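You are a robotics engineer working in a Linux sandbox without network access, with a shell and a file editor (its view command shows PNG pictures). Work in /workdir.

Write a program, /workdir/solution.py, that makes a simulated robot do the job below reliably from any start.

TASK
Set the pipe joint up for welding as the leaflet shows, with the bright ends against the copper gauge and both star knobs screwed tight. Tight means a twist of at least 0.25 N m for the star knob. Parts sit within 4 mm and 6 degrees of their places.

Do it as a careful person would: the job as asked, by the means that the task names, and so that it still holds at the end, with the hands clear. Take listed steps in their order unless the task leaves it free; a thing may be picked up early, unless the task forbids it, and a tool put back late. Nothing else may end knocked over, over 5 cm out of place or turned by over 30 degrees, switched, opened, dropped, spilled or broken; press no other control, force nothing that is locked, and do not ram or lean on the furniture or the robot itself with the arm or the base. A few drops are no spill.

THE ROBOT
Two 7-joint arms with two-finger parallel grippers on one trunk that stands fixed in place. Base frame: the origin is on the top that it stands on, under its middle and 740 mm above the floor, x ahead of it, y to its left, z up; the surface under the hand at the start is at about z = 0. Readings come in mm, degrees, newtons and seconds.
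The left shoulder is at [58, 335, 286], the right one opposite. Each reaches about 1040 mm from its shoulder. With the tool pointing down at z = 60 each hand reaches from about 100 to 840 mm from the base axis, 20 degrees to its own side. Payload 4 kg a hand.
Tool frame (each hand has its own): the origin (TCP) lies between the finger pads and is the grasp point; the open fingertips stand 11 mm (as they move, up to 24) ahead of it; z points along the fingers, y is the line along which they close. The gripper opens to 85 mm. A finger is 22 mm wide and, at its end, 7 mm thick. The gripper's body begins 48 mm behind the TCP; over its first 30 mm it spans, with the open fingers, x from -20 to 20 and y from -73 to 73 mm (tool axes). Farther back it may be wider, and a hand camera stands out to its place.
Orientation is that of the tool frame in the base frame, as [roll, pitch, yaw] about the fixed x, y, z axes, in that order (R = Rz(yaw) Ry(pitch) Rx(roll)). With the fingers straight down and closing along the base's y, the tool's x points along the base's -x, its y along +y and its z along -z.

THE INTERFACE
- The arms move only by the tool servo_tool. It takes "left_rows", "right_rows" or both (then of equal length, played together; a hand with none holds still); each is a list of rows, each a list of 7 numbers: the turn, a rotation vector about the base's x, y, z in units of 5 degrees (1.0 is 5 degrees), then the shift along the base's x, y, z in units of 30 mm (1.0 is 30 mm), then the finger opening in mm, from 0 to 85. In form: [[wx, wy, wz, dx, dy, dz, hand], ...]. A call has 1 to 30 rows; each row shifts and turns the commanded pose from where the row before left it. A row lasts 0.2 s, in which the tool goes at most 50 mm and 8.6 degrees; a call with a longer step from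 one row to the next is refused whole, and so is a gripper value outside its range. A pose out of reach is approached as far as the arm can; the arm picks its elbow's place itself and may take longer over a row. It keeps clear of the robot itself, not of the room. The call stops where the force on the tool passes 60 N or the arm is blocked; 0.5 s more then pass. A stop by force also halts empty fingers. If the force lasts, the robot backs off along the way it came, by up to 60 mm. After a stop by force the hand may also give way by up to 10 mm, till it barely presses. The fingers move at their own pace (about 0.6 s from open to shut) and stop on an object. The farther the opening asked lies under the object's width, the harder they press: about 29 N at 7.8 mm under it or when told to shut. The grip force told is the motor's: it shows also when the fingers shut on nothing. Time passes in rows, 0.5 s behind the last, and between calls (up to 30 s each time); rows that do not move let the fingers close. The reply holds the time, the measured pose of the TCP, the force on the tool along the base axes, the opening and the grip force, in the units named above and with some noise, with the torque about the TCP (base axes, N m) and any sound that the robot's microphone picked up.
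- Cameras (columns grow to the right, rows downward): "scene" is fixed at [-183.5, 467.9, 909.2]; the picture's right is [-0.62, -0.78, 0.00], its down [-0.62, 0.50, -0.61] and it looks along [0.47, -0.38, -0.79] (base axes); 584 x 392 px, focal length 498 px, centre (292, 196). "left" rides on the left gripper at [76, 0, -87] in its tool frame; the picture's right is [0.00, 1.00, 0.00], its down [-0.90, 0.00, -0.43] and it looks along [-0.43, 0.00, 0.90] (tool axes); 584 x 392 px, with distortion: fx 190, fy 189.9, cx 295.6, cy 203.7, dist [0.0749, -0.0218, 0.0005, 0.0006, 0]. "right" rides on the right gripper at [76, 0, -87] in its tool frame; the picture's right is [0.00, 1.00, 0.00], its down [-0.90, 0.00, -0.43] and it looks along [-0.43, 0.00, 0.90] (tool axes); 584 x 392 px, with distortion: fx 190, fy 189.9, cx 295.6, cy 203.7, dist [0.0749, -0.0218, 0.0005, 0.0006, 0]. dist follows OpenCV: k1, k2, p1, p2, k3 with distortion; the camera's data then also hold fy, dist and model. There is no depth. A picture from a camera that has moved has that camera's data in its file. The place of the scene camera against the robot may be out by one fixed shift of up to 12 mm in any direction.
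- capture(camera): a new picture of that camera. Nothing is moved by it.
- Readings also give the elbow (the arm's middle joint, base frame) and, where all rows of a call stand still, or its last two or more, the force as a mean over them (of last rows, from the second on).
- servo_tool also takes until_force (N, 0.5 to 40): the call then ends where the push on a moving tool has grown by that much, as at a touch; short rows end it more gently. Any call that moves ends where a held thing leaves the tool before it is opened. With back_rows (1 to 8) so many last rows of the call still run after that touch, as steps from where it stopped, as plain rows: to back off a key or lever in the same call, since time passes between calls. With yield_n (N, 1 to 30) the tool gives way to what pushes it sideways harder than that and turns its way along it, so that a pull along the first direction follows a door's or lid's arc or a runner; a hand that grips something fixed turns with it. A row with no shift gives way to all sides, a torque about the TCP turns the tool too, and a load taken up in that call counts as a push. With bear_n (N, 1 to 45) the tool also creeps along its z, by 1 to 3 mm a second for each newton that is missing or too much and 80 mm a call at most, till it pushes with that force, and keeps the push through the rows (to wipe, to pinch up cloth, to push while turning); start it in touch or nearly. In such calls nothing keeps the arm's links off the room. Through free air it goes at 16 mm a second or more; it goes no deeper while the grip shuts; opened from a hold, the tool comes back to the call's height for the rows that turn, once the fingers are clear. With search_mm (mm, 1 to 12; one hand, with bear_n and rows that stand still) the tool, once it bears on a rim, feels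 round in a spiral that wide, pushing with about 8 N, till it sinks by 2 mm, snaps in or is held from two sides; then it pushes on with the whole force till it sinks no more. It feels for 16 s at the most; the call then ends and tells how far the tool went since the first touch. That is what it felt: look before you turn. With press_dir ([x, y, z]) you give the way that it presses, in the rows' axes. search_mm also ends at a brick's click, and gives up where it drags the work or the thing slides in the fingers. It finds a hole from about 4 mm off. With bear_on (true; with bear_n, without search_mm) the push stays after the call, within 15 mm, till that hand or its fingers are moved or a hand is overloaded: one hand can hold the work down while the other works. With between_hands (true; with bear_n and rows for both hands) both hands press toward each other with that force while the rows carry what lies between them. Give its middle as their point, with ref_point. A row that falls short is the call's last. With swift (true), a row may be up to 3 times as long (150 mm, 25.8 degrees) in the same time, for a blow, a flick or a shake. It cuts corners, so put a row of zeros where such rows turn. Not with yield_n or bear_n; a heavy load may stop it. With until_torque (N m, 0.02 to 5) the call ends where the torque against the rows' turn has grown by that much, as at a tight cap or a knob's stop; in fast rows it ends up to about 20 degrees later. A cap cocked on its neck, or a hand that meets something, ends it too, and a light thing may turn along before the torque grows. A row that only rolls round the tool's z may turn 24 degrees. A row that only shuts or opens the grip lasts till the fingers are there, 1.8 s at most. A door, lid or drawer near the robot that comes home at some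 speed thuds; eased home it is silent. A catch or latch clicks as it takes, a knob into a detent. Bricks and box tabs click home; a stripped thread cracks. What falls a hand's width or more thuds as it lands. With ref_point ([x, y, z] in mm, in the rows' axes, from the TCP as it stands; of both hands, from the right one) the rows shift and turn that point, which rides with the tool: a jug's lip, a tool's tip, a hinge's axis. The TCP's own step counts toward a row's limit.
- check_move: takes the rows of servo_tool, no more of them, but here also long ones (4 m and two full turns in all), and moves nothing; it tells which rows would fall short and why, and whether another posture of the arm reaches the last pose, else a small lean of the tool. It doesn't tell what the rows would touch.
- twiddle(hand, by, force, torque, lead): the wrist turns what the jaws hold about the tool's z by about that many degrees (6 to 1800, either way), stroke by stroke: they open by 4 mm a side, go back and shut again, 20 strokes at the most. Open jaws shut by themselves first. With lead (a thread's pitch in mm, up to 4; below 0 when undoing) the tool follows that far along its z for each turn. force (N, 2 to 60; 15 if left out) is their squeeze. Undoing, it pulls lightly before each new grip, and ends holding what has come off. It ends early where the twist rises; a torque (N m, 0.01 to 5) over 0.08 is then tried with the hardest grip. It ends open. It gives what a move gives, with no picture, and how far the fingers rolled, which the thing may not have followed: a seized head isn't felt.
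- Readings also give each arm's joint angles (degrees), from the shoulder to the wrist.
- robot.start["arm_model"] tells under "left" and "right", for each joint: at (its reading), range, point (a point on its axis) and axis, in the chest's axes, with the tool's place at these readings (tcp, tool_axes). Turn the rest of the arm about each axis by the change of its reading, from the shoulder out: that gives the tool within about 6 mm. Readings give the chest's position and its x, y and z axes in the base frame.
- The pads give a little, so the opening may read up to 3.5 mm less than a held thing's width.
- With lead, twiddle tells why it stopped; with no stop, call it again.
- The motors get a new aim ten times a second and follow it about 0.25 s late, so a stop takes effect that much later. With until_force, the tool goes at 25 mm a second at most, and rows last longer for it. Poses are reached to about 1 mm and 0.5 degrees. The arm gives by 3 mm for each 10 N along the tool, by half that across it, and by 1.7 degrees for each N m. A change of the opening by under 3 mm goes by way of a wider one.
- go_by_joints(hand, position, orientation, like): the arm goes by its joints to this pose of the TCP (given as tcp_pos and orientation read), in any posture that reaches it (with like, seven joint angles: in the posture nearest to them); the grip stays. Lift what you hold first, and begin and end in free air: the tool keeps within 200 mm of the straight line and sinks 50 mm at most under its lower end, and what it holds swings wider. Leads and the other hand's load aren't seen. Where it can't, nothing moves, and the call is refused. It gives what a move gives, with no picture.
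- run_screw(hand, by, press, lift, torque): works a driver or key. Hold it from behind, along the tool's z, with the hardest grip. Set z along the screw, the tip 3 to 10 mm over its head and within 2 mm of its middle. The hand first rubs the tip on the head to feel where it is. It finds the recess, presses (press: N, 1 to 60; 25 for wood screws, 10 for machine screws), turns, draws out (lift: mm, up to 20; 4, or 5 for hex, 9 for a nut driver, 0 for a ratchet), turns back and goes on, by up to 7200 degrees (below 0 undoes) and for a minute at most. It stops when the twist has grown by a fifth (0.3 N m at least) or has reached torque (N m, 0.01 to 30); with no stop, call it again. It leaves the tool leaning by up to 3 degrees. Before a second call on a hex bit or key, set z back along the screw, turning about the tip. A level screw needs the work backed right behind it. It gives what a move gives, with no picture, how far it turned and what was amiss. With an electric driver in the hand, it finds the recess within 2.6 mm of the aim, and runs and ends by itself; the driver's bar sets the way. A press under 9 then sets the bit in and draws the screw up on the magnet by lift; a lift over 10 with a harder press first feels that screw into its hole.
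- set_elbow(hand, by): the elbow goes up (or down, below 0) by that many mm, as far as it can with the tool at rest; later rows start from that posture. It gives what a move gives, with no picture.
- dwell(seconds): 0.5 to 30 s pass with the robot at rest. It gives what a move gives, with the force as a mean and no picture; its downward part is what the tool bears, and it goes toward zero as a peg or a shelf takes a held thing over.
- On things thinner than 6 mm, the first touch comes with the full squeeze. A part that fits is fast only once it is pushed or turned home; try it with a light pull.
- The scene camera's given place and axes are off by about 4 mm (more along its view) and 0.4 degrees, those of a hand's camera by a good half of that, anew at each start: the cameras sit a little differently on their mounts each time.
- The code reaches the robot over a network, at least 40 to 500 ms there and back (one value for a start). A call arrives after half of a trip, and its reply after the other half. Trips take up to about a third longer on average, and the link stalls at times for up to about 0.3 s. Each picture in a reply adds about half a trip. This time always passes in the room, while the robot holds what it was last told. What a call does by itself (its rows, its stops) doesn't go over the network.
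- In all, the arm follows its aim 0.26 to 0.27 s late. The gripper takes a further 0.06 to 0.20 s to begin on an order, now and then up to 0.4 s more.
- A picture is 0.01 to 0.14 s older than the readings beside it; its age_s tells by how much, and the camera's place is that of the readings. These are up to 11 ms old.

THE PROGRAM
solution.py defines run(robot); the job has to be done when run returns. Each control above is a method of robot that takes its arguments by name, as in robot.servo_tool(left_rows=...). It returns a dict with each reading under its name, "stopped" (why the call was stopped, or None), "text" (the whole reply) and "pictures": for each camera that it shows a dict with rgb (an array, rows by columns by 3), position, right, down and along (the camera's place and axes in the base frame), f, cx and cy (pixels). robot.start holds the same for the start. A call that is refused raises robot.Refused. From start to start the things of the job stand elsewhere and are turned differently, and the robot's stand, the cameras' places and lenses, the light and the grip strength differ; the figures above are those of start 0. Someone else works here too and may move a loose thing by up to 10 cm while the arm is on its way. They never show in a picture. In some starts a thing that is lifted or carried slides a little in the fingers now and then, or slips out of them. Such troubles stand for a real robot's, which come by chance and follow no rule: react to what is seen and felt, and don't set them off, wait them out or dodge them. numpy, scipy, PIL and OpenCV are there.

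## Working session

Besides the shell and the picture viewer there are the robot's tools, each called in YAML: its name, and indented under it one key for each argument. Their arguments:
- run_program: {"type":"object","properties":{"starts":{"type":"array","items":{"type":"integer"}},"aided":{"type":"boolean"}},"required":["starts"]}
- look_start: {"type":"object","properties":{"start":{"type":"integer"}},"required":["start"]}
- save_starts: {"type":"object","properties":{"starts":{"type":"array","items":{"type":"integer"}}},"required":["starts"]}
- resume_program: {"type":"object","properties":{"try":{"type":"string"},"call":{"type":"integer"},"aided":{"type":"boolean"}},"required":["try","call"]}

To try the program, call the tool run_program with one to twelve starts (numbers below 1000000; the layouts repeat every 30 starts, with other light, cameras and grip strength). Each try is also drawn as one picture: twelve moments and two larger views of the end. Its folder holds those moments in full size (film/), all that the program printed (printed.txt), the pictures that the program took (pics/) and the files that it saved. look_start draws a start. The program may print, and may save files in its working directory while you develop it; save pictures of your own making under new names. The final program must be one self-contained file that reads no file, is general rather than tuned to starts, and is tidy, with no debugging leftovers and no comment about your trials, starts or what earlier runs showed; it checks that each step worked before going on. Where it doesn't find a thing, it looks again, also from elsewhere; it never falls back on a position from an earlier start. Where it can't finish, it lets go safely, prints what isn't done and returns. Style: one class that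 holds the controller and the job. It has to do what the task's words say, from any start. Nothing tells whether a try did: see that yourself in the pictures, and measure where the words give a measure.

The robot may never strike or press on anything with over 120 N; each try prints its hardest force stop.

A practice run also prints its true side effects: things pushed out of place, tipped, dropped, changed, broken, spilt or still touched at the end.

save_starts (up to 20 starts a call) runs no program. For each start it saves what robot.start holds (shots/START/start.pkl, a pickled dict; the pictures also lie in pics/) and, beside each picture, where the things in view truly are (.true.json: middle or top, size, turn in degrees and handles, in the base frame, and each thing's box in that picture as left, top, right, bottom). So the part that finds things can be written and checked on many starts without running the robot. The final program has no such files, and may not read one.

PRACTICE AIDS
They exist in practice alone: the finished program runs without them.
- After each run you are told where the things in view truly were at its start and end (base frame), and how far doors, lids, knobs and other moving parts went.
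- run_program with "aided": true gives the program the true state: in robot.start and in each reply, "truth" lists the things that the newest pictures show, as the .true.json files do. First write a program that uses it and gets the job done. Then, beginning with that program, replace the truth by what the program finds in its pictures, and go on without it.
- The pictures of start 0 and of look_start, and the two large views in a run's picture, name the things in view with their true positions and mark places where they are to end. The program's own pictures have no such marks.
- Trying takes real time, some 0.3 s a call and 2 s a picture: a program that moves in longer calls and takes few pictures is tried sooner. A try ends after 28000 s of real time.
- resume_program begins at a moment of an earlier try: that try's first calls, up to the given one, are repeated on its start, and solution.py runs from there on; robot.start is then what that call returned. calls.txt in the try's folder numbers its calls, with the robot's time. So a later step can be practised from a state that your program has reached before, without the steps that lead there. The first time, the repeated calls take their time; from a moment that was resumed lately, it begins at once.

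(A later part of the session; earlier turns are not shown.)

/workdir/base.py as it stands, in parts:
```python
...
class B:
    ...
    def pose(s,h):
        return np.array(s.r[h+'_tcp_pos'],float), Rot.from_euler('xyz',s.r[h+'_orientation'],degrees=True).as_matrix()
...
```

run_program:
  starts: [0,2,3,4,6,7,8,9,10,11,13,15]

```text
start 0: the program ran to its end; ended at 1581 s after 562 calls; force stops 0; side effects: none; picture: runs/011_start0/film.png
truly, at the start (base frame, mm): gold vee block middle [191.0, 186.0, 23.0], turned 65.0 degrees; red stop pin middle [290.0, 481.0, 12.0], turned 156.0 degrees; steel pipe end middle [356.0, 302.0, 30.0], turned 1.0 degrees; blue clamp strap middle [436.0, 304.0, 25.0], turned 1.0 degrees; gold vee block middle [272.0, -200.0, 34.0], turned -89.0 degrees; red stop pin middle [416.0, -332.0, 40.0], turned -95.0 degrees; steel pipe end middle [356.0, -204.0, 30.0], turned -179.0 degrees; blue clamp strap middle [437.0, -203.0, 25.0], turned 1.0 degrees; copper gap gauge middle [434.0, 414.0, 57.0], turned -89.0 degrees; star knob middle [377.0, 463.0, 15.0], turned 154.0 degrees; star knob middle [226.0, -365.0, 12.0], turned -98.0 degrees; fixture parts board middle [365.0, 342.0, 14.0], turned -89.0 degrees; leaflet middle [622.0, 19.0, 133.0], turned -90.0 degrees; fixture plate middle [365.0, 50.0, 60.0], turned -90.0 degrees; fixture parts board middle [368.0, -244.0, 14.0], turned -89.0 degrees
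truly, at the end (base frame, mm): gold vee block middle [350.0, 0.0, 37.0], turned -90.0 degrees; red stop pin middle [351.0, -75.0, 45.0], turned -179.0 degrees; steel pipe end middle [350.0, 108.0, 69.0], turned 0.0 degrees; blue clamp strap middle [391.0, 0.0, 97.0], turned -90.0 degrees; gold vee block middle [350.0, 101.0, 37.0], turned -90.0 degrees; steel pipe end middle [350.0, -6.0, 69.0], turned 180.0 degrees; blue clamp strap middle [390.0, 101.0, 97.0], turned -90.0 degrees; copper gap gauge middle [349.0, 51.0, 78.0], turned -90.0 degrees; star knob middle [395.0, 0.0, 114.0], turned -57.0 degrees; star knob middle [395.0, 100.0, 114.0], turned -37.0 degrees
setback: the vee block is no longer where it was
setback: the plate is not where it was

start 2: the program ran to its end; ended at 1234 s after 480 calls; force stops 0; side effects: none; picture: runs/011_start2/film.png
truly, at the start (base frame, mm): gold vee block middle [183.0, 399.0, 23.0], turned -161.0 degrees; red stop pin middle [371.0, 515.0, 31.0], turned -67.0 degrees; steel pipe end middle [359.0, 310.0, 30.0], turned 0.0 degrees; blue clamp strap middle [440.0, 310.0, 25.0], turned 0.0 degrees; gold vee block middle [275.0, -205.0, 34.0], turned -90.0 degrees; red stop pin middle [192.0, -231.0, 31.0], turned -154.0 degrees; steel pipe end middle [359.0, -210.0, 30.0], turned 180.0 degrees; blue clamp strap middle [440.0, -210.0, 25.0], turned 0.0 degrees; copper gap gauge middle [440.0, 420.0, 57.0], turned -90.0 degrees; star knob middle [302.0, 477.0, 12.0], turned 63.0 degrees; star knob middle [273.0, -390.0, 11.0], turned 175.0 degrees; fixture parts board middle [370.0, 350.0, 14.0], turned -90.0 degrees; fixture plate middle [365.0, 50.0, 60.0], turned -90.0 degrees;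 leaflet middle [624.0, 91.0, 133.0], turned -90.0 degrees; fixture parts board middle [370.0, -250.0, 14.0], turned -90.0 degrees; contact tip box middle [535.0, 600.0, 14.0], turned -90.0 degrees
truly, at the end (base frame, mm): gold vee block middle [350.0, 0.0, 37.0], turned 90.0 degrees; red stop pin middle [350.0, -76.0, 45.0], turned -141.0 degrees; steel pipe end middle [350.0, 109.0, 70.0], turned 0.0 degrees; blue clamp strap middle [390.0, 1.0, 97.0], turned -90.0 degrees; gold vee block middle [350.0, 100.0, 37.0], turned -90.0 degrees; red stop pin middle [350.0, 176.0, 45.0], turned 15.0 degrees; steel pipe end middle [351.0, -6.0, 69.0], turned -180.0 degrees; blue clamp strap middle [391.0, 101.0, 97.0], turned -90.0 degrees; copper gap gauge middle [350.0, 52.0, 78.0], turned -90.0 degrees; star knob middle [395.0, 0.0, 114.0], turned -100.0 degrees; star knob middle [395.0, 100.0, 114.0], turned -121.0 degrees
setback: the right arm has no clear way

start 3: the program ran to its end; ended at 1314 s after 488 calls; force stops 0; side effects: none; picture: runs/011_start3/film.png
truly, at the start (base frame, mm): gold vee block middle [199.0, 7.0, 23.0], turned 47.0 degrees; red stop pin middle [195.0, 174.0, 12.0], turned 92.0 degrees; steel pipe end middle [359.0, 210.0, 30.0], turned 0.0 degrees; blue clamp strap middle [440.0, 210.0, 25.0], turned 0.0 degrees; gold vee block middle [184.0, -312.0, 23.0], turned -57.0 degrees; red stop pin middle [530.0, -322.0, 31.0], turned -4.0 degrees; steel pipe end middle [359.0, -310.0, 30.0], turned 180.0 degrees; blue clamp strap middle [440.0, -310.0, 25.0], turned 0.0 degrees; copper gap gauge middle [440.0, 320.0, 57.0], turned -90.0 degrees; star knob middle [331.0, 322.0, 20.0], turned 63.0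 degrees; star knob middle [505.0, -386.0, 20.0], turned 50.0 degrees; leaflet middle [625.0, -50.0, 133.0], turned -90.0 degrees; fixture plate middle [365.0, -50.0, 60.0], turned -90.0 degrees; fixture parts board middle [370.0, -350.0, 14.0], turned -90.0 degrees; fixture parts board middle [370.0, 250.0, 14.0], turned -90.0 degrees
truly, at the end (base frame, mm): gold vee block middle [351.0, 0.0, 37.0], turned 90.0 degrees; red stop pin middle [350.0, 75.0, 45.0], turned -66.0 degrees; steel pipe end middle [350.0, -106.0, 69.0], turned -180.0 degrees; blue clamp strap middle [392.0, -100.0, 97.0], turned -90.0 degrees; gold vee block middle [350.0, -99.0, 37.0], turned 90.0 degrees; red stop pin middle [351.0, -175.0, 45.0], turned -27.0 degrees; steel pipe end middle [351.0, 8.0, 69.0], turned 0.0 degrees; blue clamp strap middle [392.0, 1.0, 97.0], turned -91.0 degrees; copper gap gauge middle [349.0, -50.0, 78.0], turned -90.0 degrees; star knob middle [395.0, 0.0, 114.0], turned -22.0 degrees; star knob middle [395.0, -100.0, 114.0], turned -157.0 degrees
setback: the right arm was stopped on its way: stopped (right hand): the held thing left the tool; the commanded pose is now the measured one

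start 4: the program ran to its end; ended at 1258 s after 474 calls; force stops 0; side effects: none; picture: runs/011_start4/film.png
truly, at the start (base frame, mm): gold vee block middle [396.0, 412.0, 23.0], turned -134.0 degrees; red stop pin middle [196.0, 293.0, 31.0], turned 36.0 degrees; steel pipe end middle [359.0, 210.0, 30.0], turned 0.0 degrees; blue clamp strap middle [440.0, 210.0, 25.0], turned 0.0 degrees; gold vee block middle [535.0, -338.0, 23.0], turned 88.0 degrees; red stop pin middle [317.0, -481.0, 31.0], turned 14.0 degrees; steel pipe end middle [359.0, -310.0, 30.0], turned -180.0 degrees; blue clamp strap middle [440.0, -310.0, 25.0], turned 0.0 degrees; copper gap gauge middle [440.0, 320.0, 57.0], turned -90.0 degrees; star knob middle [208.0, 406.0, 11.0], turned -179.0 degrees; leaflet middle [626.0, -23.0, 133.0], turned -89.0 degrees; fixture parts board middle [370.0, 250.0, 14.0], turned -90.0 degrees; fixture plate middle [365.0, -50.0, 60.0], turned -90.0 degrees; fixture parts board middle [370.0, -350.0, 14.0], turned -90.0 degrees; red tape gun middle [509.0, -549.0, 29.0], turned 0.0 degrees
truly, at the end (base frame, mm): gold vee block middle [350.0, -100.0, 37.0], turned 90.0 degrees; red stop pin middle [349.0, -175.0, 45.0], turned -100.0 degrees; steel pipe end middle [350.0, 8.0, 70.0], turned 0.0 degrees; blue clamp strap middle [391.0, -100.0, 97.0], turned -90.0 degrees; gold vee block middle [350.0, 0.0, 37.0], turned 90.0 degrees; red stop pin middle [351.0, 76.0, 45.0], turned 105.0 degrees; steel pipe end middle [350.0, -106.0, 69.0], turned 180.0 degrees; blue clamp strap middle [391.0, 1.0, 97.0], turned -90.0 degrees; copper gap gauge middle [350.0, -49.0, 78.0], turned -90.0 degrees; star knob middle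 [395.0, -100.0, 114.0], turned -70.0 degrees; star knob middle [395.0, 0.0, 114.0], turned 105.0 degrees

start 6: the program ran to its end; ended at 1313 s after 519 calls; force stops 0; side effects: none; picture: runs/011_start6/film.png
truly, at the start (base frame, mm): gold vee block middle [415.0, 502.0, 23.0], turned 54.0 degrees; red stop pin middle [278.0, 443.0, 41.0], turned -149.0 degrees; steel pipe end middle [356.0, 305.0, 30.0], turned 5.0 degrees; blue clamp strap middle [437.0, 311.0, 25.0], turned 5.0 degrees; gold vee block middle [167.0, -234.0, 23.0], turned 154.0 degrees; red stop pin middle [362.0, -306.0, 40.0], turned 2.0 degrees; steel pipe end middle [342.0, -211.0, 30.0], turned 177.0 degrees; blue clamp strap middle [423.0, -214.0, 25.0], turned -2.0 degrees; copper gap gauge middle [427.0, 421.0, 57.0], turned -85.0 degrees; star knob middle [348.0, 414.0, 20.0], turned -85.0 degrees; star knob middle [471.0, -301.0, 20.0], turned -57.0 degrees; fixture parts board middle [364.0, 345.0, 14.0], turned -85.0 degrees; leaflet middle [632.0, 45.0, 133.0], turned -90.0 degrees; fixture plate middle [365.0, 50.0, 60.0], turned -90.0 degrees; fixture parts board middle [351.0, -251.0, 14.0], turned -92.0 degrees; contact tip box middle [535.0, 600.0, 14.0], turned -90.0 degrees
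truly, at the end (base frame, mm): gold vee block middle [350.0, 0.0, 37.0], turned -90.0 degrees; red stop pin middle [349.0, -76.0, 45.0], turned -69.0 degrees; steel pipe end middle [350.0, 108.0, 69.0], turned -1.0 degrees; blue clamp strap middle [391.0, -1.0, 97.0], turned -90.0 degrees; gold vee block middle [350.0, 101.0, 37.0], turned -91.0 degrees; red stop pin middle [350.0, 176.0, 45.0], turned 24.0 degrees; steel pipe end middle [350.0, -6.0, 69.0], turned 180.0 degrees; blue clamp strap middle [391.0, 101.0, 97.0], turned -90.0 degrees; copper gap gauge middle [351.0, 50.0, 78.0], turned -90.0 degrees; star knob middle [395.0, 0.0, 114.0], turned -60.0 degrees; star knob middle [395.0, 100.0, 114.0], turned -72.0 degrees
setback: the star knob is no longer where it was

start 7: the program ran to its end; ended at 1542 s after 522 calls; force stops 0; side effects: none; picture: runs/011_start7/film.png
truly, at the start (base frame, mm): gold vee block middle [179.0, 292.0, 23.0], turned -98.0 degrees; red stop pin middle [423.0, 414.0, 31.0], turned -162.0 degrees; steel pipe end middle [359.0, 210.0, 30.0], turned 0.0 degrees; blue clamp strap middle [440.0, 210.0, 25.0], turned 0.0 degrees; gold vee block middle [178.0, -349.0, 23.0], turned -51.0 degrees; red stop pin middle [202.0, -459.0, 31.0], turned -26.0 degrees; steel pipe end middle [359.0, -310.0, 30.0], turned -180.0 degrees; blue clamp strap middle [440.0, -310.0, 25.0], turned 0.0 degrees; copper gap gauge middle [440.0, 320.0, 57.0], turned -90.0 degrees; star knob middle [332.0, 375.0, 12.0], turned 67.0 degrees; star knob middle [444.0, -431.0, 20.0], turned 83.0 degrees; leaflet middle [632.0, 4.0, 133.0], turned -90.0 degrees; fixture plate middle [365.0, -50.0, 60.0], turned -90.0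 degrees; fixture parts board middle [370.0, -350.0, 14.0], turned -90.0 degrees; fixture parts board middle [370.0, 250.0, 14.0], turned -90.0 degrees; red tape gun middle [509.0, -549.0, 29.0], turned 0.0 degrees
truly, at the end (base frame, mm): gold vee block middle [350.0, 1.0, 37.0], turned -90.0 degrees; red stop pin middle [351.0, 76.0, 45.0], turned 14.0 degrees; steel pipe end middle [350.0, 9.0, 69.0], turned 0.0 degrees; blue clamp strap middle [391.0, -100.0, 97.0], turned -90.0 degrees; gold vee block middle [350.0, -100.0, 37.0], turned 90.0 degrees; red stop pin middle [350.0, -174.0, 45.0], turned -135.0 degrees; steel pipe end middle [350.0, -106.0, 69.0], turned -180.0 degrees; blue clamp strap middle [391.0, -1.0, 97.0], turned -90.0 degrees; copper gap gauge middle [350.0, -48.0, 78.0], turned -90.0 degrees; star knob middle [395.0, -100.0, 114.0], turned -96.0 degrees; star knob middle [395.0, 0.0, 114.0], turned 168.0 degrees
setback: the fingers did not get round the stop pin: None
setback: the right arm was stopped on its way: stopped (right hand): the held thing left the tool; the commanded pose is now the measured one

start 8: the program ran to its end; ended at 1263 s after 515 calls; force stops 0; side effects: none; picture: runs/011_start8/film.png
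truly, at the start (base frame, mm): gold vee block middle [394.0, 402.0, 23.0], turned 165.0 degrees; red stop pin middle [515.0, 276.0, 31.0], turned -28.0 degrees; steel pipe end middle [350.0, 195.0, 30.0], turned -4.0 degrees; blue clamp strap middle [431.0, 190.0, 25.0], turned -4.0 degrees; gold vee block middle [192.0, -154.0, 23.0], turned -47.0 degrees; red stop pin middle [227.0, -363.0, 40.0], turned 144.0 degrees; steel pipe end middle [351.0, -310.0, 30.0], turned -180.0 degrees; blue clamp strap middle [432.0, -309.0, 25.0], turned 0.0 degrees; copper gap gauge middle [438.0, 299.0, 57.0], turned -94.0 degrees; star knob middle [250.0, 366.0, 12.0], turned 29.0 degrees; star knob middle [467.0, -426.0, 20.0], turned -62.0 degrees; fixture parts board middle [364.0, 234.0, 14.0], turned -94.0 degrees; fixture plate middle [365.0, -50.0, 60.0], turned -90.0 degrees; leaflet middle [625.0, -50.0, 133.0], turned -90.0 degrees; fixture parts board middle [362.0, -350.0, 14.0], turned -90.0 degrees
truly, at the end (base frame, mm): gold vee block middle [351.0, -101.0, 37.0], turned 90.0 degrees; red stop pin middle [350.0, -175.0, 45.0], turned -22.0 degrees; steel pipe end middle [351.0, 9.0, 70.0], turned 0.0 degrees; blue clamp strap middle [390.0, -100.0, 97.0], turned -89.0 degrees; gold vee block middle [351.0, 0.0, 37.0], turned -90.0 degrees; red stop pin middle [350.0, 76.0, 45.0], turned -105.0 degrees; steel pipe end middle [351.0, -106.0, 69.0], turned -180.0 degrees; blue clamp strap middle [391.0, -1.0, 97.0], turned -90.0 degrees; copper gap gauge middle [350.0, -48.0, 78.0], turned -90.0 degrees; star knob middle [395.0, -100.0, 114.0], turned 11.0 degrees; star knob middle [395.0, 0.0, 114.0], turned 35.0 degrees
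setback: the fingers did not get round the star knob: stopped in row 8 (left hand): the force on the tool changed by as much as was asked; the commanded pose now lies on the row's line, as far along as the tool got
setback: the fingers did not get round the star knob: stopped in row 8 (left hand): the force on the tool changed by as much as was asked; the commanded pose now lies on the row's line, as far along as the tool got

start 9: the program ran to its end; ended at 642 s after 268 calls; force stops 0; side effects: pipe vee b is still touched; picture: runs/011_start9/film.png
truly, at the start (base frame, mm): gold vee block middle [115.0, -215.0, 23.0], turned 175.0 degrees; red stop pin middle [179.0, 11.0, 40.0], turned 77.0 degrees; steel pipe end middle [247.0, -92.0, 30.0], turned 45.0 degrees; blue clamp strap middle [304.0, -35.0, 25.0], turned 45.0 degrees; gold vee block middle [356.0, -441.0, 23.0], turned 60.0 degrees; red stop pin middle [447.0, -462.0, 31.0], turned -133.0 degrees; steel pipe end middle [616.0, -458.0, 30.0], turned -136.0 degrees; blue clamp strap middle [674.0, -402.0, 25.0], turned 44.0 degrees; copper gap gauge middle [226.0, 42.0, 57.0], turned -45.0 degrees; star knob middle [142.0, 58.0, 11.0], turned 86.0 degrees; star knob middle [484.0, -684.0, 11.0], turned -163.0 degrees; leaflet middle [633.0, -93.0, 133.0], turned -45.0 degrees; fixture plate middle [435.0, -272.0, 60.0], turned -45.0 degrees; fixture parts board middle [226.0, -57.0, 14.0], turned -45.0 degrees; fixture parts board middle [651.0, -479.0, 14.0], turned -46.0 degrees
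truly, at the end (base frame, mm): gold vee block middle [315.0, 169.0, 23.0], turned 90.0 degrees; red stop pin middle [179.0, 11.0, 40.0], turned 77.0 degrees; steel pipe end middle [247.0, -92.0, 30.0], turned 45.0 degrees; blue clamp strap middle [304.0, -35.0, 25.0], turned 45.0 degrees; gold vee block middle [340.0, 228.0, 578.0], turned -110.0 degrees; red stop pin middle [447.0, -462.0, 31.0], turned -133.0 degrees; steel pipe end middle [616.0, -458.0, 30.0], turned -136.0 degrees; blue clamp strap middle [674.0, -402.0, 25.0], turned 44.0 degrees; copper gap gauge middle [226.0, 42.0, 57.0], turned -45.0 degrees; star knob middle [142.0, 58.0, 11.0], turned 86.0 degrees; star knob middle [484.0, -684.0, 11.0], turned -163.0 degrees
setback: the right arm was stopped on its way: stopped (right hand): the held thing left the tool; the commanded pose is now the measured one
setback: the left arm has no clear way
setback: the left arm has no clear way
setback: the left arm has no clear way
setback: the left arm has no clear way
setback: the right arm has no clear way
setback: the left arm has no clear way
setback: the left arm has no clear way
setback: the left arm has no clear way
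setback: the vee block is not where it was expected
setback: the left arm has no clear way
setback: the left arm has no clear way
setback: the left arm has no clear way
setback: no vee block was found
setback: the left arm has no clear way
setback: the left arm has no clear way
setback: the left arm has no clear way
setback: no vee block was found
setback: the left arm has no clear way
setback: the left arm has no clear way
setback: the left arm has no clear way
setback: no vee block was found
setback: the left arm has no clear way
setback: the left arm has no clear way
setback: the left arm has no clear way
not done: place a vee block
not done: place a vee block
not done: place a stop pin
not done: place a stop pin
not done: place a gauge
not done: place a pipe
not done: place a pipe
not done: place a clamp strap
not done: place a clamp strap
not done: place a star knob
not done: place a star knob

start 10: the program ran to its end; ended at 1452 s after 652 calls; force stops 0; side effects: none; picture: runs/011_start10/film.png
truly, at the start (base frame, mm): gold vee block middle [183.0, 264.0, 23.0], turned -84.0 degrees; red stop pin middle [525.0, 293.0, 31.0], turned -180.0 degrees; steel pipe end middle [359.0, 210.0, 30.0], turned 0.0 degrees; blue clamp strap middle [440.0, 210.0, 25.0], turned 0.0 degrees; gold vee block middle [351.0, -424.0, 32.0], turned -91.0 degrees; red stop pin middle [226.0, -486.0, 31.0], turned -69.0 degrees; steel pipe end middle [359.0, -310.0, 30.0], turned -180.0 degrees; blue clamp strap middle [440.0, -310.0, 25.0], turned 0.0 degrees; copper gap gauge middle [440.0, 320.0, 57.0], turned -90.0 degrees; star knob middle [336.0, 375.0, 12.0], turned 10.0 degrees; star knob middle [200.0, -300.0, 11.0], turned 159.0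 degrees; leaflet middle [625.0, -50.0, 133.0], turned -90.0 degrees; fixture plate middle [365.0, -50.0, 60.0], turned -90.0 degrees; fixture parts board middle [370.0, 250.0, 14.0], turned -90.0 degrees; fixture parts board middle [370.0, -350.0, 14.0], turned -90.0 degrees
truly, at the end (base frame, mm): gold vee block middle [350.0, 0.0, 37.0], turned 90.0 degrees; red stop pin middle [349.0, 76.0, 45.0], turned 137.0 degrees; steel pipe end middle [152.0, -46.0, 21.0], turned 0.0 degrees; blue clamp strap middle [440.0, 210.0, 25.0], turned 0.0 degrees; gold vee block middle [350.0, -100.0, 37.0], turned 90.0 degrees; red stop pin middle [350.0, -175.0, 45.0], turned -92.0 degrees; steel pipe end middle [359.0, -310.0, 30.0], turned -180.0 degrees; blue clamp strap middle [440.0, -310.0, 25.0], turned 0.0 degrees; copper gap gauge middle [350.0, -50.0, 78.0], turned -90.0 degrees; star knob middle [336.0, 375.0, 12.0], turned 10.0 degrees; star knob middle [200.0, -300.0, 11.0], turned 159.0 degrees
setback: the plate is not where it was
setback: the plate's holes could not be measured
setback: the plate's holes could not be measured
setback: the plate's holes could not be measured
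setback: the plate's holes could not be measured
setback: the plate's holes could not be measured
setback: the plate's holes could not be measured
setback: the plate's holes could not be measured
setback: the plate's holes could not be measured
not done: find the plate and the parts
not done: place a pipe
not done: place a pipe
not done: place a clamp strap
not done: place a clamp strap
not done: place a star knob
not done: place a star knob

start 11: the program ran to its end; ended at 924 s after 406 calls; force stops 0; side effects: none; picture: runs/011_start11/film.png
truly, at the start (base frame, mm): gold vee block middle [80.0, 86.0, 23.0], turned 166.0 degrees; red stop pin middle [405.0, 317.0, 40.0], turned 97.0 degrees; steel pipe end middle [259.0, 310.0, 30.0], turned 0.0 degrees; blue clamp strap middle [340.0, 310.0, 25.0], turned 0.0 degrees; gold vee block middle [447.0, -236.0, 22.0], turned -44.0 degrees; red stop pin middle [192.0, -406.0, 12.0], turned 171.0 degrees; steel pipe end middle [259.0, -210.0, 30.0], turned 180.0 degrees; blue clamp strap middle [340.0, -210.0, 25.0], turned 0.0 degrees; copper gap gauge middle [340.0, 420.0, 57.0], turned -90.0 degrees; star knob middle [174.0, 503.0, 11.0], turned 63.0 degrees; star knob middle [94.0, -229.0, 11.0], turned 138.0 degrees; leaflet middle [525.0, 50.0, 133.0], turned -90.0 degrees; fixture parts board middle [270.0, -250.0, 14.0], turned -90.0 degrees; fixture parts board middle [270.0, 350.0, 14.0], turned -90.0 degrees; fixture plate middle [265.0, 50.0, 60.0], turned -90.0 degrees; red tape gun middle [409.0, -450.0, 29.0], turned 0.0 degrees
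truly, at the end (base frame, mm): gold vee block middle [250.0, 100.0, 37.0], turned 89.0 degrees; red stop pin middle [251.0, -75.0, 45.0], turned -14.0 degrees; steel pipe end middle [259.0, 310.0, 30.0], turned 0.0 degrees; blue clamp strap middle [340.0, 310.0, 25.0], turned 0.0 degrees; gold vee block middle [251.0, 0.0, 37.0], turned 90.0 degrees; red stop pin middle [491.0, -247.0, 12.0], turned -180.0 degrees; steel pipe end middle [259.0, -210.0, 30.0], turned 180.0 degrees; blue clamp strap middle [340.0, -210.0, 25.0], turned 0.0 degrees; copper gap gauge middle [340.0, 420.0, 57.0], turned -90.0 degrees; star knob middle [174.0, 503.0, 11.0], turned 63.0 degrees; star knob middle [94.0, -229.0, 11.0], turned 138.0 degrees
setback: the left hand was stopped as it rose: stopped in row 1 (left hand): the held thing left the tool; the commanded pose is now the measured one
setback: the right arm has no clear way
not done: place a stop pin
not done: place a gauge
not done: place a pipe
not done: place a pipe
not done: place a clamp strap
not done: place a clamp strap
not done: place a star knob
not done: place a star knob

start 13: the program ran to its end; ended at 523 s after 245 calls; force stops 0; side effects: none; picture: runs/011_start13/film.png
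truly, at the start (base frame, mm): gold vee block middle [275.0, 205.0, 34.0], turned -90.0 degrees; red stop pin middle [210.0, 278.0, 14.0], turned 75.0 degrees; steel pipe end middle [359.0, 210.0, 30.0], turned 0.0 degrees; blue clamp strap middle [440.0, 210.0, 25.0], turned 0.0 degrees; gold vee block middle [199.0, -140.0, 23.0], turned 109.0 degrees; red stop pin middle [181.0, -348.0, 31.0], turned -89.0 degrees; steel pipe end middle [346.0, -302.0, 30.0], turned 179.0 degrees; blue clamp strap middle [427.0, -303.0, 25.0], turned -1.0 degrees; copper gap gauge middle [440.0, 320.0, 57.0], turned -90.0 degrees; star knob middle [234.0, 415.0, 11.0], turned -102.0 degrees; star knob middle [416.0, -410.0, 20.0], turned -148.0 degrees; leaflet middle [622.0, -91.0, 133.0], turned -90.0 degrees; fixture plate middle [365.0, -50.0, 60.0], turned -90.0 degrees; fixture parts board middle [370.0, 250.0, 14.0], turned -90.0 degrees; fixture parts board middle [356.0, -342.0, 14.0], turned -91.0 degrees
truly, at the end (base frame, mm): gold vee block middle [350.0, -99.0, 37.0], turned -91.0 degrees; red stop pin middle [257.0, -32.0, 12.0], turned -30.0 degrees; steel pipe end middle [359.0, 210.0, 30.0], turned 0.0 degrees; blue clamp strap middle [440.0, 210.0, 25.0], turned 0.0 degrees; gold vee block middle [350.0, 0.0, 37.0], turned 91.0 degrees; red stop pin middle [349.0, 75.0, 45.0], turned 45.0 degrees; steel pipe end middle [346.0, -302.0, 30.0], turned 179.0 degrees; blue clamp strap middle [427.0, -303.0, 25.0], turned -1.0 degrees; copper gap gauge middle [440.0, 320.0, 57.0], turned -90.0 degrees; star knob middle [234.0, 415.0, 11.0], turned -102.0 degrees; star knob middle [416.0, -410.0, 20.0], turned -148.0 degrees
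setback: the stop pin is no longer where it was
setback: no hand can take the stop pin
setback: no hand can take the stop pin
setback: no hand can take the stop pin
setback: no hand can take the stop pin
setback: no hand can take the stop pin
not done: place a stop pin
not done: place a gauge
not done: place a pipe
not done: place a pipe
not done: place a clamp strap
not done: place a clamp strap
not done: place a star knob
not done: place a star knob

start 15: the program ran to its end; ended at 1312 s after 494 calls; force stops 0; side effects: none; picture: runs/011_start15/film.png
truly, at the start (base frame, mm): gold vee block middle [197.0, 247.0, 23.0], turned -173.0 degrees; red stop pin middle [339.0, 398.0, 40.0], turned 12.0 degrees; steel pipe end middle [359.0, 310.0, 30.0], turned 0.0 degrees; blue clamp strap middle [440.0, 310.0, 25.0], turned 0.0 degrees; gold vee block middle [175.0, -286.0, 23.0], turned -25.0 degrees; red stop pin middle [312.0, -303.0, 21.0], turned -122.0 degrees; steel pipe end middle [351.0, -202.0, 30.0], turned 178.0 degrees; blue clamp strap middle [431.0, -205.0, 25.0], turned -2.0 degrees; copper gap gauge middle [440.0, 420.0, 57.0], turned -90.0 degrees; star knob middle [333.0, 525.0, 11.0], turned 153.0 degrees; star knob middle [244.0, -405.0, 11.0], turned -17.0 degrees; fixture plate middle [365.0, 50.0, 60.0], turned -90.0 degrees; fixture parts board middle [360.0, -242.0, 14.0], turned -92.0 degrees; leaflet middle [626.0, 59.0, 133.0], turned -89.0 degrees; fixture parts board middle [370.0, 350.0, 14.0], turned -90.0 degrees; red tape gun middle [509.0, -450.0, 29.0], turned 0.0 degrees
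truly, at the end (base frame, mm): gold vee block middle [350.0, 0.0, 37.0], turned 90.0 degrees; steel pipe end middle [351.0, 109.0, 69.0], turned 0.0 degrees; blue clamp strap middle [391.0, -1.0, 97.0], turned -90.0 degrees; gold vee block middle [351.0, 100.0, 37.0], turned 90.0 degrees; red stop pin middle [350.0, -75.0, 45.0], turned 116.0 degrees; steel pipe end middle [350.0, -6.0, 69.0], turned -180.0 degrees; blue clamp strap middle [391.0, 101.0, 97.0], turned -90.0 degrees; copper gap gauge middle [350.0, 51.0, 78.0], turned -90.0 degrees; star knob middle [395.0, 0.0, 114.0], turned 48.0 degrees; star knob middle [395.0, 100.0, 114.0], turned 129.0 degrees
setback: the stop pin is no longer where it was
```

```bash
cd /workdir; awk 'NR%8==1' /tmp/mon.txt | head -40 | paste -sd'|'; for s in 0 2 3 4 6 7 8 9 10 11 13 15; do echo "== $s $(tail -n1 runs/011_start$s/log.txt) $(stat -c %y runs/011_start$s/log.txt | cut -c12-19)"; grep -h "EXTRA\|STOP" runs/011_start$s/log.txt | grep -v "moved since\|since the first touch" | cut -c1-170 | head -6; done
```

```text
bash: line 69: setsid: command not found
== 0 [1581 v128 c562] end; cpu 129 00:46:23
== 2 [1234 v102 c480] end; cpu 112 00:39:10
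== 3 [1314 v102 c488] end; cpu 109 00:41:51
[295 v35 c130] STOP go_by_joints stopped (right hand): the held thing left the tool; the commanded pose is now the measured one
== 4 [1258 v100 c474] end; cpu 101 00:38:35
== 6 [1313 v107 c519] end; cpu 108 00:40:02
== 7 [1542 v107 c522] end; cpu 114 00:46:18
[436 v45 c174] STOP go_by_joints stopped (right hand): the held thing left the tool; the commanded pose is now the measured one
== 8 [1263 v108 c515] end; cpu 118 00:40:29
== 9 [642 v88 c268] end; cpu 127 00:23:53
[165 v24 c65] STOP go_by_joints stopped (right hand): the held thing left the tool; the commanded pose is now the measured one
== 10 [1452 v211 c652] end; cpu 162 00:36:29
== 11 [924 v74 c406] end; cpu 179 00:27:20
[517 v50 c234] STOP servo_tool stopped in row 1 (left hand): the held thing left the tool; the commanded pose is now the measured one
== 13 [523 v62 c245] end; cpu 143 00:21:13
== 15 [1312 v108 c494] end; cpu 123 00:39:07
```

```bash
cd /workdir && cat > lg <<'E'
#!/bin/bash
# lg run start [pattern] [before] [after]
f=runs/$1_start$2/log.txt
if [ -n "$3" ]; then grep -B${4:-4} -A${5:-6} -E "$3" $f; else cat $f; fi | grep -v EXTRA | sed 's/; the commanded pose.*//; s/  */ /g; s/\[ /[/g' | cut -c1-${W:-190}
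E
chmod +x lg; ./lg 011 9 | head -50; echo; ./lg 011 13 | tail -n +26
```

```text
[78 v18 c36] calibrated [12, 18, 13, 17, 16, 16] [-0.5 2.7 -0. 0. 0. 0.1 1.6 2.3 -3.2 0.1 0.2 -0.2 0.8 -0.8 -5.3 -0.1 0.1 0.1] 0.15 [424.1 -282. 30. ] 45.061008549303956
[78 v18 c36] found vee block [355.6 -440.1 30.8] 0.79
[78 v18 c36] found vee block [114. -214.4 31.3] 0.7
[78 v18 c36] found stop pin [177.9 11.3 48.4] 0.93
[78 v18 c36] found stop pin [446.9 -461.8 39.5] 0.87
[78 v18 c36] found pipe [246.4 -91.9 29.8] 0.93
[78 v18 c36] found pipe [616. -457. 30.5] 0.91
[78 v18 c36] found clamp strap [673.6 -400.3 25.2] 0.96
[78 v18 c36] found clamp strap [303. -34.5 24.5] 0.96
[78 v18 c36] found star knob [483.9 -682.4 9.6] 0.88
[78 v18 c36] found star knob [140.2 58.4 9.9] 0.8
[124 v21 c44] found gauge [227.5 42.6 53.4] 0.74
[136 v23 c50] locate vee block [355.6 -440.1 30.8] [(([355.7, -439.8, 31.4]), 0.82)]
[136 v23 c50] plan vee block right True [2.9 0.2 0.9] 50 68 [0.1 0.2 -1. ] [-0.2 0.2 -1. ] [-39.6 31.8 0. 131.1 -38.4 24.2 -43.8] [1.2 35.6 0. 114. -16.2 42. -32.9]
[155 v24 c60] last look [0.3 0.2] 0.87
[159 v24 c62] gripped 50.1 31.9 [0.2 -0.8 0.5] [0.9, -0.3, 0.6]
[165 v24 c65] STOP go_by_joints stopped (right hand): the held thing left the tool
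[165 v24 c65] TROUBLE the right arm was stopped on its way: stopped (right hand): the held thing left the tool
[173 v26 c71] locate vee block [389.1 -246.7 25. ] [(([331.4, -382.4, 14.8]), 0.92)]
[178 v27 c73] locate vee block [331.4 -382.4 14.8] [(([331.8, -382. , 14.9]), 0.67)]
[178 v27 c73] plan vee block left False [5.7 2.4 1.7] 70 85 [-0.5 -0.5 -0.7] [0. 0.7 -0.7] [50.9 76.1 0. 41.1 -50.2 65.3 104.3] [56.8 51.2 0. 103.3 24.8 67.4 14.8]
[198 v28 c82] last look [0.5 0. ] 0.87
[202 v28 c84] gripped 69.9 31.5 [0. -0.5 1.1] [-0.1, -0.7, 0.1]
[230 v30 c97] locate vee block [313.3 170.4 26.4] []
[237 v31 c99] locate vee block [313.3 170.4 26.4] [(([313.4, 171.5, 24.7]), 0.85)]
[237 v31 c99] plan vee block left False [2.8 0.3 2.4] 70 85 [0. 0. -1.] [0. 0. -1.] [32.5 28.8 0. 133.5 0.9 17.5 57.3] [136.2 46. 0. 89.1 0. 44.9 103.8]
[252 v32 c105] last look [0.2 0.1] 0.78
[256 v32 c107] gripped 70.2 31.6 [-1.1 0.1 -1.3] [0.4, 0.5, -0.2]
[259 v32 c109] TROUBLE the left arm has no clear way
[259 v32 c109] TROUBLE the left arm has no clear way
[259 v32 c109] TROUBLE the left arm has no clear way
[259 v32 c109] TROUBLE the left arm has no clear way
[273 v34 c114] locate vee block [114. -214.4 31.3] [(([114.6, -213.7, 31.2]), 0.66)]
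[273 v34 c114] plan vee block right True [1.8 1.7 4.7] 50 68 [-0.7 0.1 -0.7] [0.5 -0.5 -0.7] [16.7 46.7 0. 133.2 -23.4 45.7 2.5] [57.6 43.6 0. 134.9 76.1 45.3 2. ]
[285 v35 c121] last look [0.6 0.1] 0.47
[290 v35 c123] gripped 50.2 31.4 [-0.3 -0.5 -0.3] [0.5, -0.4, 0.9]
[292 v35 c125] TROUBLE the right arm has no clear way
[292 v35 c125] TROUBLE the left arm has no clear way
[292 v35 c125] TROUBLE the left arm has no clear way
[292 v35 c125] TROUBLE the left arm has no clear way
[334 v37 c143] locate vee block [314.9 165.6 38.7] []
[340 v38 c145] locate vee block [314.9 165.6 38.7] []
[350 v39 c147] locate vee block [314.9 165.6 38.7] []
[355 v40 c149] locate vee block [314.9 165.6 38.7] []
[355 v40 c149] TROUBLE the vee block is not where it was expected
[355 v40 c149] TROUBLE the left arm has no clear way
[355 v40 c149] TROUBLE the left arm has no clear way
[355 v40 c149] TROUBLE the left arm has no clear way
[415 v50 c170] the right arm has no clear way
[463 v56 c190] TROUBLE no vee block was found

[204 v28 c88] gripped 50.0 28.6 [0.3 -0.2 -0.1] [0.0, -0.1, -0.4]
[214 v30 c95] in hand 2 0.64 (([14.3, -0.4, 24. ]), ([0.3, 3.3, 1.6]))
[214 v30 c95] holes 22 15
[224 v30 c101] touch [0. -0.7 15.1] [-0.5, 0.1, -1.5] True
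[225 v30 c102] pressed [-0.1 -1.5 14.1] [-1.0, 0.1, 5.6]
[230 v30 c103] searched [-1. 1.5 -1.7] stopped in row 4 (left hand): it sank and bears again, or is held from two sides
[234 v32 c108] verify vee block [57. 52. 51.] [-0.2 1.7 -0.9] 1.0
[247 v34 c114] locate stop pin [181.2 -347.2 40.6] [(([181. , -348.8, 39.4]), 0.9)]
[247 v34 c114] plan stop pin right True [0.5 1. 0.7] 24 42 [-0.5 0.1 -0.9] [0.2 -0.4 -0.9] [-11.7 34.1 0. 136.7 -1.7 39.3 -2. ] [69.1 53.7 0. 75.2 24. 72.7 39.3]
[263 v35 c123] last look [0.8 0. ] 0.75
[267 v35 c125] gripped 23.6 28.6 [0.3 -1.1 1. ] [-0.8, 0.1, 1.1]
[282 v37 c134] in hand 2 0.72 (([-0.1, -0.4, 3.1]), ([0.1, -1.8, -0. ]))
[282 v37 c134] holes 14 14
[290 v37 c139] touch [-1. 0.1 -0.2] [1.0, -0.3, 0.0] True
[291 v37 c140] pressed [-1. 0.2 -0.2] [0.0, -2.2, 6.0]
[295 v39 c145] verify stop pin [89. 80. 10.] [-1.3 0.5 0.5] 0.9
[307 v41 c151] locate stop pin [201.6 276.4 11.6] [(([202.3, 276.1, 13.7]), 0.84)]
[307 v41 c151] plan stop pin right False [2.5 0. 0.5] 24 42 [0.1 0. -1. ] [0. -0. -1.] [79.6 57.1 0. 67.2 6. 54.5 -77.5] [71.5 32.1 0. 133.6 0. 14.2 -101.5]
[323 v42 c157] last look [0.6 0.1] 0.7
[327 v42 c159] gripped 23.8 29.0 [-0.2 -0.6 0.4] [0.4, -0.9, 0.5]
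[346 v44 c171] locate stop pin [157.7 -46.1 12.9] [(([158. , -46. , 12.2]), 0.83)]
[346 v44 c171] plan stop pin left False [1.6 0. 0. ] 24 42 [0. -0. -1.] [-0. 0. -1.] [75.8 36.9 0. 118. 0.2 25. -45.8] [75.8 37. 0. 117.7 -0. 25.3 -75.8]
[364 v45 c180] last look [1.2 0.3] 0.8
[367 v45 c182] gripped 23.4 28.8 [-1.2 0.4 -0.1] [-1.1, 0.9, 0.7]
[385 v47 c193] locate stop pin [158.1 -46.3 12.2] [(([157.9, -47.6, 12. ]), 0.84)]
[385 v47 c193] plan stop pin left False [1.6 0. 0. ] 24 42 [0. -0. -1.] [-0. 0. -1.] [76.4 37.1 0. 117.6 1.5 25.2 -77. ] [75.8 37. 0. 117.7 -0. 25.3 -75.8]
[396 v48 c199] last look [0.1 0.3] 0.75
[400 v48 c201] gripped 23.4 29.1 [0.6 -0.1 0. ] [0.6, -0.2, -0.2]
[417 v50 c212] locate stop pin [158.2 -46.6 12.6] [(([158.3, -47.8, 12.2]), 0.82)]
[417 v50 c212] plan stop pin right False [1.2 0.7 0.5] 24 42 [0. -0. -1.] [-0. -0. -1.] [73.2 31.8 0. 134.7 7.5 13.1 -81.5] [71.5 32.1 0. 133.6 -0. 14.2 -101.5]
[435 v51 c221] last look [0.2 0.1] 0.0
[435 v51 c221] TROUBLE the stop pin is no longer where it was
[441 v53 c225] locate stop pin [158.3 -47.8 12.2] [(([252.6, -38.9, 12.6]), 0.8)]
[445 v54 c227] locate stop pin [252.6 -38.9 12.6] [(([252.8, -39.1, 12.2]), 0.82)]
[445 v54 c227] TROUBLE no hand can take the stop pin
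[460 v56 c231] locate stop pin [252.8 -39.1 12.2] [(([253.1, -38.9, 12.2]), 0.78)]
[460 v56 c231] TROUBLE no hand can take the stop pin
[476 v58 c235] locate stop pin [253.1 -38.9 12.2] [(([252.8, -38.8, 12.4]), 0.78)]
[476 v58 c235] TROUBLE no hand can take the stop pin
[492 v60 c239] locate stop pin [252.8 -38.8 12.4] [(([252.9, -38.9, 12.4]), 0.81)]
[492 v60 c239] TROUBLE no hand can take the stop pin
[509 v62 c243] locate stop pin [252.9 -38.9 12.4] [(([252.7, -38.9, 12.2]), 0.79)]
[509 v62 c243] TROUBLE no hand can take the stop pin
[523 v62 c245] end; cpu 143
```

```bash
cd /workdir && ./lg 011 11 | tail -n +13; echo; ./lg 011 10 TROUBLE 5 1 | head -30
```

```text
[111 v20 c46] locate vee block [80.1 86.2 30.9] [(([80.2, 86.2, 30.9]), 0.92)]
[111 v20 c46] plan vee block left True [2.6 1. 0.9] 50 68 [-0.3 0. -1. ] [-0. 0.3 -1. ] [64.1 30.8 0. 135.5 -30.7 25.6 -21.1] [60.4 34.3 0. 117.5 11. 41.8 20.4]
[132 v21 c55] last look [0.6 0.1] 0.69
[136 v21 c57] gripped 50.4 29.6 [0.3 0.9 0. ] [0.6, 1.4, -0.2]
[145 v23 c63] in hand 2 0.72 (([-2.5, 0.2, 3.3]), ([0.2, 2.8, -0.3]))
[145 v23 c63] holes 26 21
[155 v23 c70] touch [0. -0.3 16. ] [-0.1, 0.0, -3.0] True
[157 v23 c71] pressed [0.1 -1. 15.1] [-0.5, -2.6, 4.5]
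[162 v23 c72] searched [-1.3 2.3 -0.7] stopped in row 4 (left hand): it sank and bears again, or is held from two sides
[166 v25 c77] verify vee block [72. 64. 32.] [-0.5 0.7 -1. ] 1.0
[180 v27 c85] locate vee block [450.9 -231.6 28.6] [(([450.7, -231.8, 27.1]), 0.65)]
[180 v27 c85] plan vee block left False [4.3 0.1 1.7] 70 85 [0.1 0. -1. ] [-0.7 0. -0.7] [57.8 67.4 0. 40.5 3.8 72.5 75.8] [77.5 53.7 0. 99.8 -56.7 55.6 -31.9]
[193 v28 c92] last look [0.5 0.2] 0.72
[197 v28 c94] gripped 69.9 30.1 [-1.2 -0.4 -0.2] [-0.5, 0.2, 0.0]
[242 v30 c109] locate vee block [-75.3 -138.6 31.5] [(([-73.9, -138.2, 30.8]), 0.85)]
[242 v30 c109] plan vee block left False [3.6 1.6 2.4] 70 85 [-0.7 0. -0.7] [0.7 -0. -0.7] [81. 53.3 0. 100.7 -59.2 53.9 -33.1] [67.8 64.8 0. 67.4 62.3 47.7 68. ]
[265 v31 c115] last look [0.7 0.2] 0.78
[269 v31 c117] gripped 70.0 30.3 [0.3 -0.3 -1. ] [0.7, 0.6, 3.0]
[323 v33 c134] locate vee block [502.6 -237.7 32.3] [(([504.5, -237.8, 31.7]), 0.87)]
[323 v33 c134] plan vee block right True [3.4 0.2 0.9] 50 68 [-0. 0.3 -1. ] [0. -0.3 -1. ] [-2. 40.7 0. 105.9 -25.7 37.4 -67.1] [66.5 41.5 0. 99.6 7.5 52.9 18.4]
[336 v34 c138] last look [0.7 0.4] 0.76
[340 v34 c140] gripped 49.9 29.5 [0. 0.1 0.1] [0.2, 0.6, -0.6]
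[356 v36 c149] in hand 2 0.67 (([1.1, 0.2, 5.2]), ([0.1, 9.6, -0.1]))
[356 v36 c149] holes 22 15
[370 v36 c156] touch [0.1 0.2 0.5] [-1.5, 1.3, -3.3] True
[371 v36 c157] pressed [0.1 0.2 0.4] [-1.2, -1.5, 6.9]
[376 v38 c162] verify vee block [83. 82. 76.] [0.4 -0.9 1.1] 1.1
[387 v40 c168] locate stop pin [405.2 317.6 48. ] [(([405.4, 318.1, 48.4]), 0.87)]
[387 v40 c168] plan stop pin left True [1.4 0. 0. ] 24 42 [0. 0. -1.] [0. -0. -1.] [2.2 27.9 0. 125.3 0.6 25.6 -13.1] [64.7 36.2 0. 104.7 -0. 39.1 10.1]
[405 v41 c178] last look [0.5 0. ] 0.87
[409 v41 c180] gripped 24.3 29.8 [0.9 0.5 -0.3] [0.2, -0.4, -0.9]
[426 v43 c190] in hand 2 0.61 (([5.1, 0.1, 3.6]), ([-0. , -23.5, -0. ]))
[426 v43 c190] holes 10 8
[436 v43 c197] touch [-0.7 -0.4 12.9] [-0.3, -0.3, -1.8] True
[438 v43 c198] pressed [-0.7 -0.4 12.5] [0.0, 1.7, 7.1]
[455 v43 c199] searched [-2.7 -5.4 11.6] None
[458 v45 c203] in hand 2 0.58 (([-6.6, -0.1, -6.1]), ([-0.2, 17.4, -0. ]))
[458 v45 c203] holes 8 3
[468 v45 c210] touch [-0. 1.4 1. ] [0.2, 1.0, -2.0] True
[470 v45 c211] pressed [0.2 0.1 0.5] [-1.4, 0.2, 6.6]
[475 v47 c216] verify stop pin [93. 81. 52.] [-0.1 -0.2 -1.1] 1.2
[494 v49 c224] locate stop pin [192.3 -414.1 12. ] [(([192. , -413.1, 13.2]), 0.85)]
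[494 v49 c224] plan stop pin left False [3.9 0.2 0.2] 24 42 [-0. -0.3 -1. ] [0.3 -0. -1. ] [77.7 67. 0. 45.1 -6.6 54.3 24.8] [58.8 64.6 0. 50.9 15.2 57.5 -66.3]
[510 v50 c230] last look [1.1 0.9] 0.89
[514 v50 c232] gripped 23.6 29.6 [-1.1 -1.2 -0.9] [0.8, 0.3, -0.5]
[517 v50 c234] STOP servo_tool stopped in row 1 (left hand): the held thing left the tool
[517 v50 c234] TROUBLE the left hand was stopped as it rose: stopped in row 1 (left hand): the held thing left the tool
[527 v52 c241] locate stop pin [192. -413.9 25. ] [(([132.8, -417. , 12.9]), 0.85)]
[533 v53 c243] locate stop pin [132.8 -417. 12.9] [(([132.7, -417.3, 13.5]), 0.87)]
[533 v53 c243] plan stop pin right False [4.4 4.8 0. ] 24 33 [-0.5 0.1 -0.9] [0. 0. -1.] [-27. 38.2 0. 140.9 16.2 30.9 89.5] [12.6 39.4 0. 108.3 -0. 32.3 -72.6]
[547 v53 c246] TROUBLE the right arm has no clear way
[547 v53 c246] the right arm has no clear way
[547 v53 c246] the right arm has no clear way
[553 v54 c249] the right arm has no clear way to its rest
[553 v54 c249] the right arm has no clear way to its rest
[556 v55 c251] locate stop pin [132.7 -417.3 13.5] [(([133.6, -417.5, 13.6]), 0.9), (([280.1, -460.4, 54.7]), 0.62)]
[556 v55 c251] plan stop pin right False [4.4 8.8 0. ] 24 33 [-0.5 0.1 -0.9] [0. 0. -1.] [-26. 38.1 0. 141. 16.8 30.9 88.1] [12.6 39.4 0. 108.3 -0. 32.3 -72.6]
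[571 v56 c257] last look [0.6 0.1] 0.79
[575 v56 c259] gripped 23.2 29.4 [-0.5 -1.2 -1.1] [-1.0, 0.6, 0.9]
[612 v58 c275] locate stop pin [486. -238.5 14.7] [(([483.1, -239.3, 12. ]), 0.87)]
[612 v58 c275] plan stop pin right False [1.8 0. 0. ] 24 42 [0. -0. -1.] [0. 0. -1.] [13.1 40. 0. 109.4 1.6 30.3 -74.5] [12.6 40.3 0. 108.5 -0. 31.1 -72.6]
[636 v59 c281] last look [0.1 0.2] 0.84
[640 v59 c283] gripped 23.4 29.8 [-0.7 0.1 0.2] [0.1, -0.8, 0.2]
[663 v61 c296] locate stop pin [485.5 -237.9 11.6] [(([487. , -238. , 11.9]), 0.9)]
[663 v61 c296] plan stop pin right False [2.8 0.2 0.2] 24 42 [-0.1 0.2 -1. ] [0. 0.3 -1. ] [3.4 43.3 0. 102.5 -18.3 41.9 -48.6] [1.3 40.9 0. 109.6 -28.8 32.5 -66.4]
[687 v62 c304] last look [0.8 0.3] 0.82
[691 v62 c306] gripped 23.7 29.4 [-0.1 -0.3 -0.4] [-1.2, 1.0, 0.0]
[716 v64 c319] locate stop pin [489.8 -238.2 12.8] [(([491.1, -237.2, 12.8]), 0.9)]
[716 v64 c319] plan stop pin right False [1.7 0. 0. ] 24 42 [0. -0. -1.] [0. 0. -1.] [12.7 40.8 0. 107.1 0.6 32.2 -102.8] [12.4 40.6 0. 107.8 -0. 31.6 -72.4]
[743 v65 c327] last look [0.4 0.1] 0.85
[747 v65 c329] gripped 23.7 29.9 [0. -0.2 -0.4] [0.2, 0.3, -0.2]
[772 v67 c342] locate stop pin [490.2 -238. 13.3] [(([491.7, -238.3, 11.8]), 0.89)]
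[772 v67 c342] plan stop pin right False [1.8 0. 0. ] 24 42 [0. -0. -1.] [0. 0. -1.] [13.3 40.6 0. 107.9 2.4 31.1 -75.1] [12.4 40.6 0. 107.8 -0. 31.6 -72.4]
[797 v68 c350] last look [0.2 0. ] 0.86
[801 v68 c352] gripped 23.7 29.2 [0.5 -0.1 0.7] [-1.7, -0.5, 0.0]
[824 v70 c365] locate stop pin [490.1 -238.4 12.5] [(([490.7, -237.5, 11.6]), 0.89)]
[824 v70 c365] plan stop pin right False [2.8 1.3 1. ] 24 42 [-0.1 0.2 -1. ] [0.1 0.2 -1. ] [3.1 43.8 0. 101.5 -18.8 42.8 131.7] [3.1 37.9 0. 118.3 -39.7 19.8 94. ]
[848 v71 c373] last look [0.3 0.4] 0.96
[852 v71 c375] gripped 23.7 29.3 [0.5 -1. 1.2] [-0.1, -0.3, 0.2]
[874 v73 c388] locate stop pin [486.7 -237.6 11.9] [(([487.5, -236.9, 12.5]), 0.85)]
[874 v73 c388] plan stop pin right False [2.7 0.3 0.2] 24 42 [0.1 0.2 -1. ] [0. 0.3 -1. ] [2.9 37.9 0. 118.3 -41.2 19.9 -84.3] [1.3 40.9 0. 109.6 -28.8 32.5 -66.4]
[903 v74 c395] last look [0.3 0.9] 0.76
[907 v74 c397] gripped 23.8 29.8 [0.2 -0.8 0.2] [0.5, 0.7, -0.2]
[924 v74 c406] end; cpu 179

[443 v55 c214] plan pipe left True [2.8 0.1 0.7] 42 60 [-0. -0. -1.] [-0. -0. -1.] [18.1 29.9 0. 130.7 -0.5 19.4 72.5] [46.2 32.3 0. 109.8 -0. 38. 43.8]
[451 v56 c219] last look [0.5 0.2] 0.72
[456 v56 c221] gripped 42.4 33.1 [-0.3 -1.2 1.5] [2.0, 0.8, 0.0]
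[466 v58 c228] in hand 2 0.68 (([-0.8, 0.2, 0.8]), ([0. , -0.5, -0.5]))
[466 v58 c228] holes 15 3
[466 v58 c228] TROUBLE the plate is not where it was
[595 v78 c285] TROUBLE the plate's holes could not be measured
[714 v97 c337] TROUBLE the plate's holes could not be measured
[834 v116 c390] TROUBLE the plate's holes could not be measured
[954 v135 c441] TROUBLE the plate's holes could not be measured
[1076 v154 c494] TROUBLE the plate's holes could not be measured
[1199 v173 c545] TROUBLE the plate's holes could not be measured
[1322 v192 c597] TROUBLE the plate's holes could not be measured
[1445 v211 c650] TROUBLE the plate's holes could not be measured
[1452 v211 c652] end; cpu 162
```

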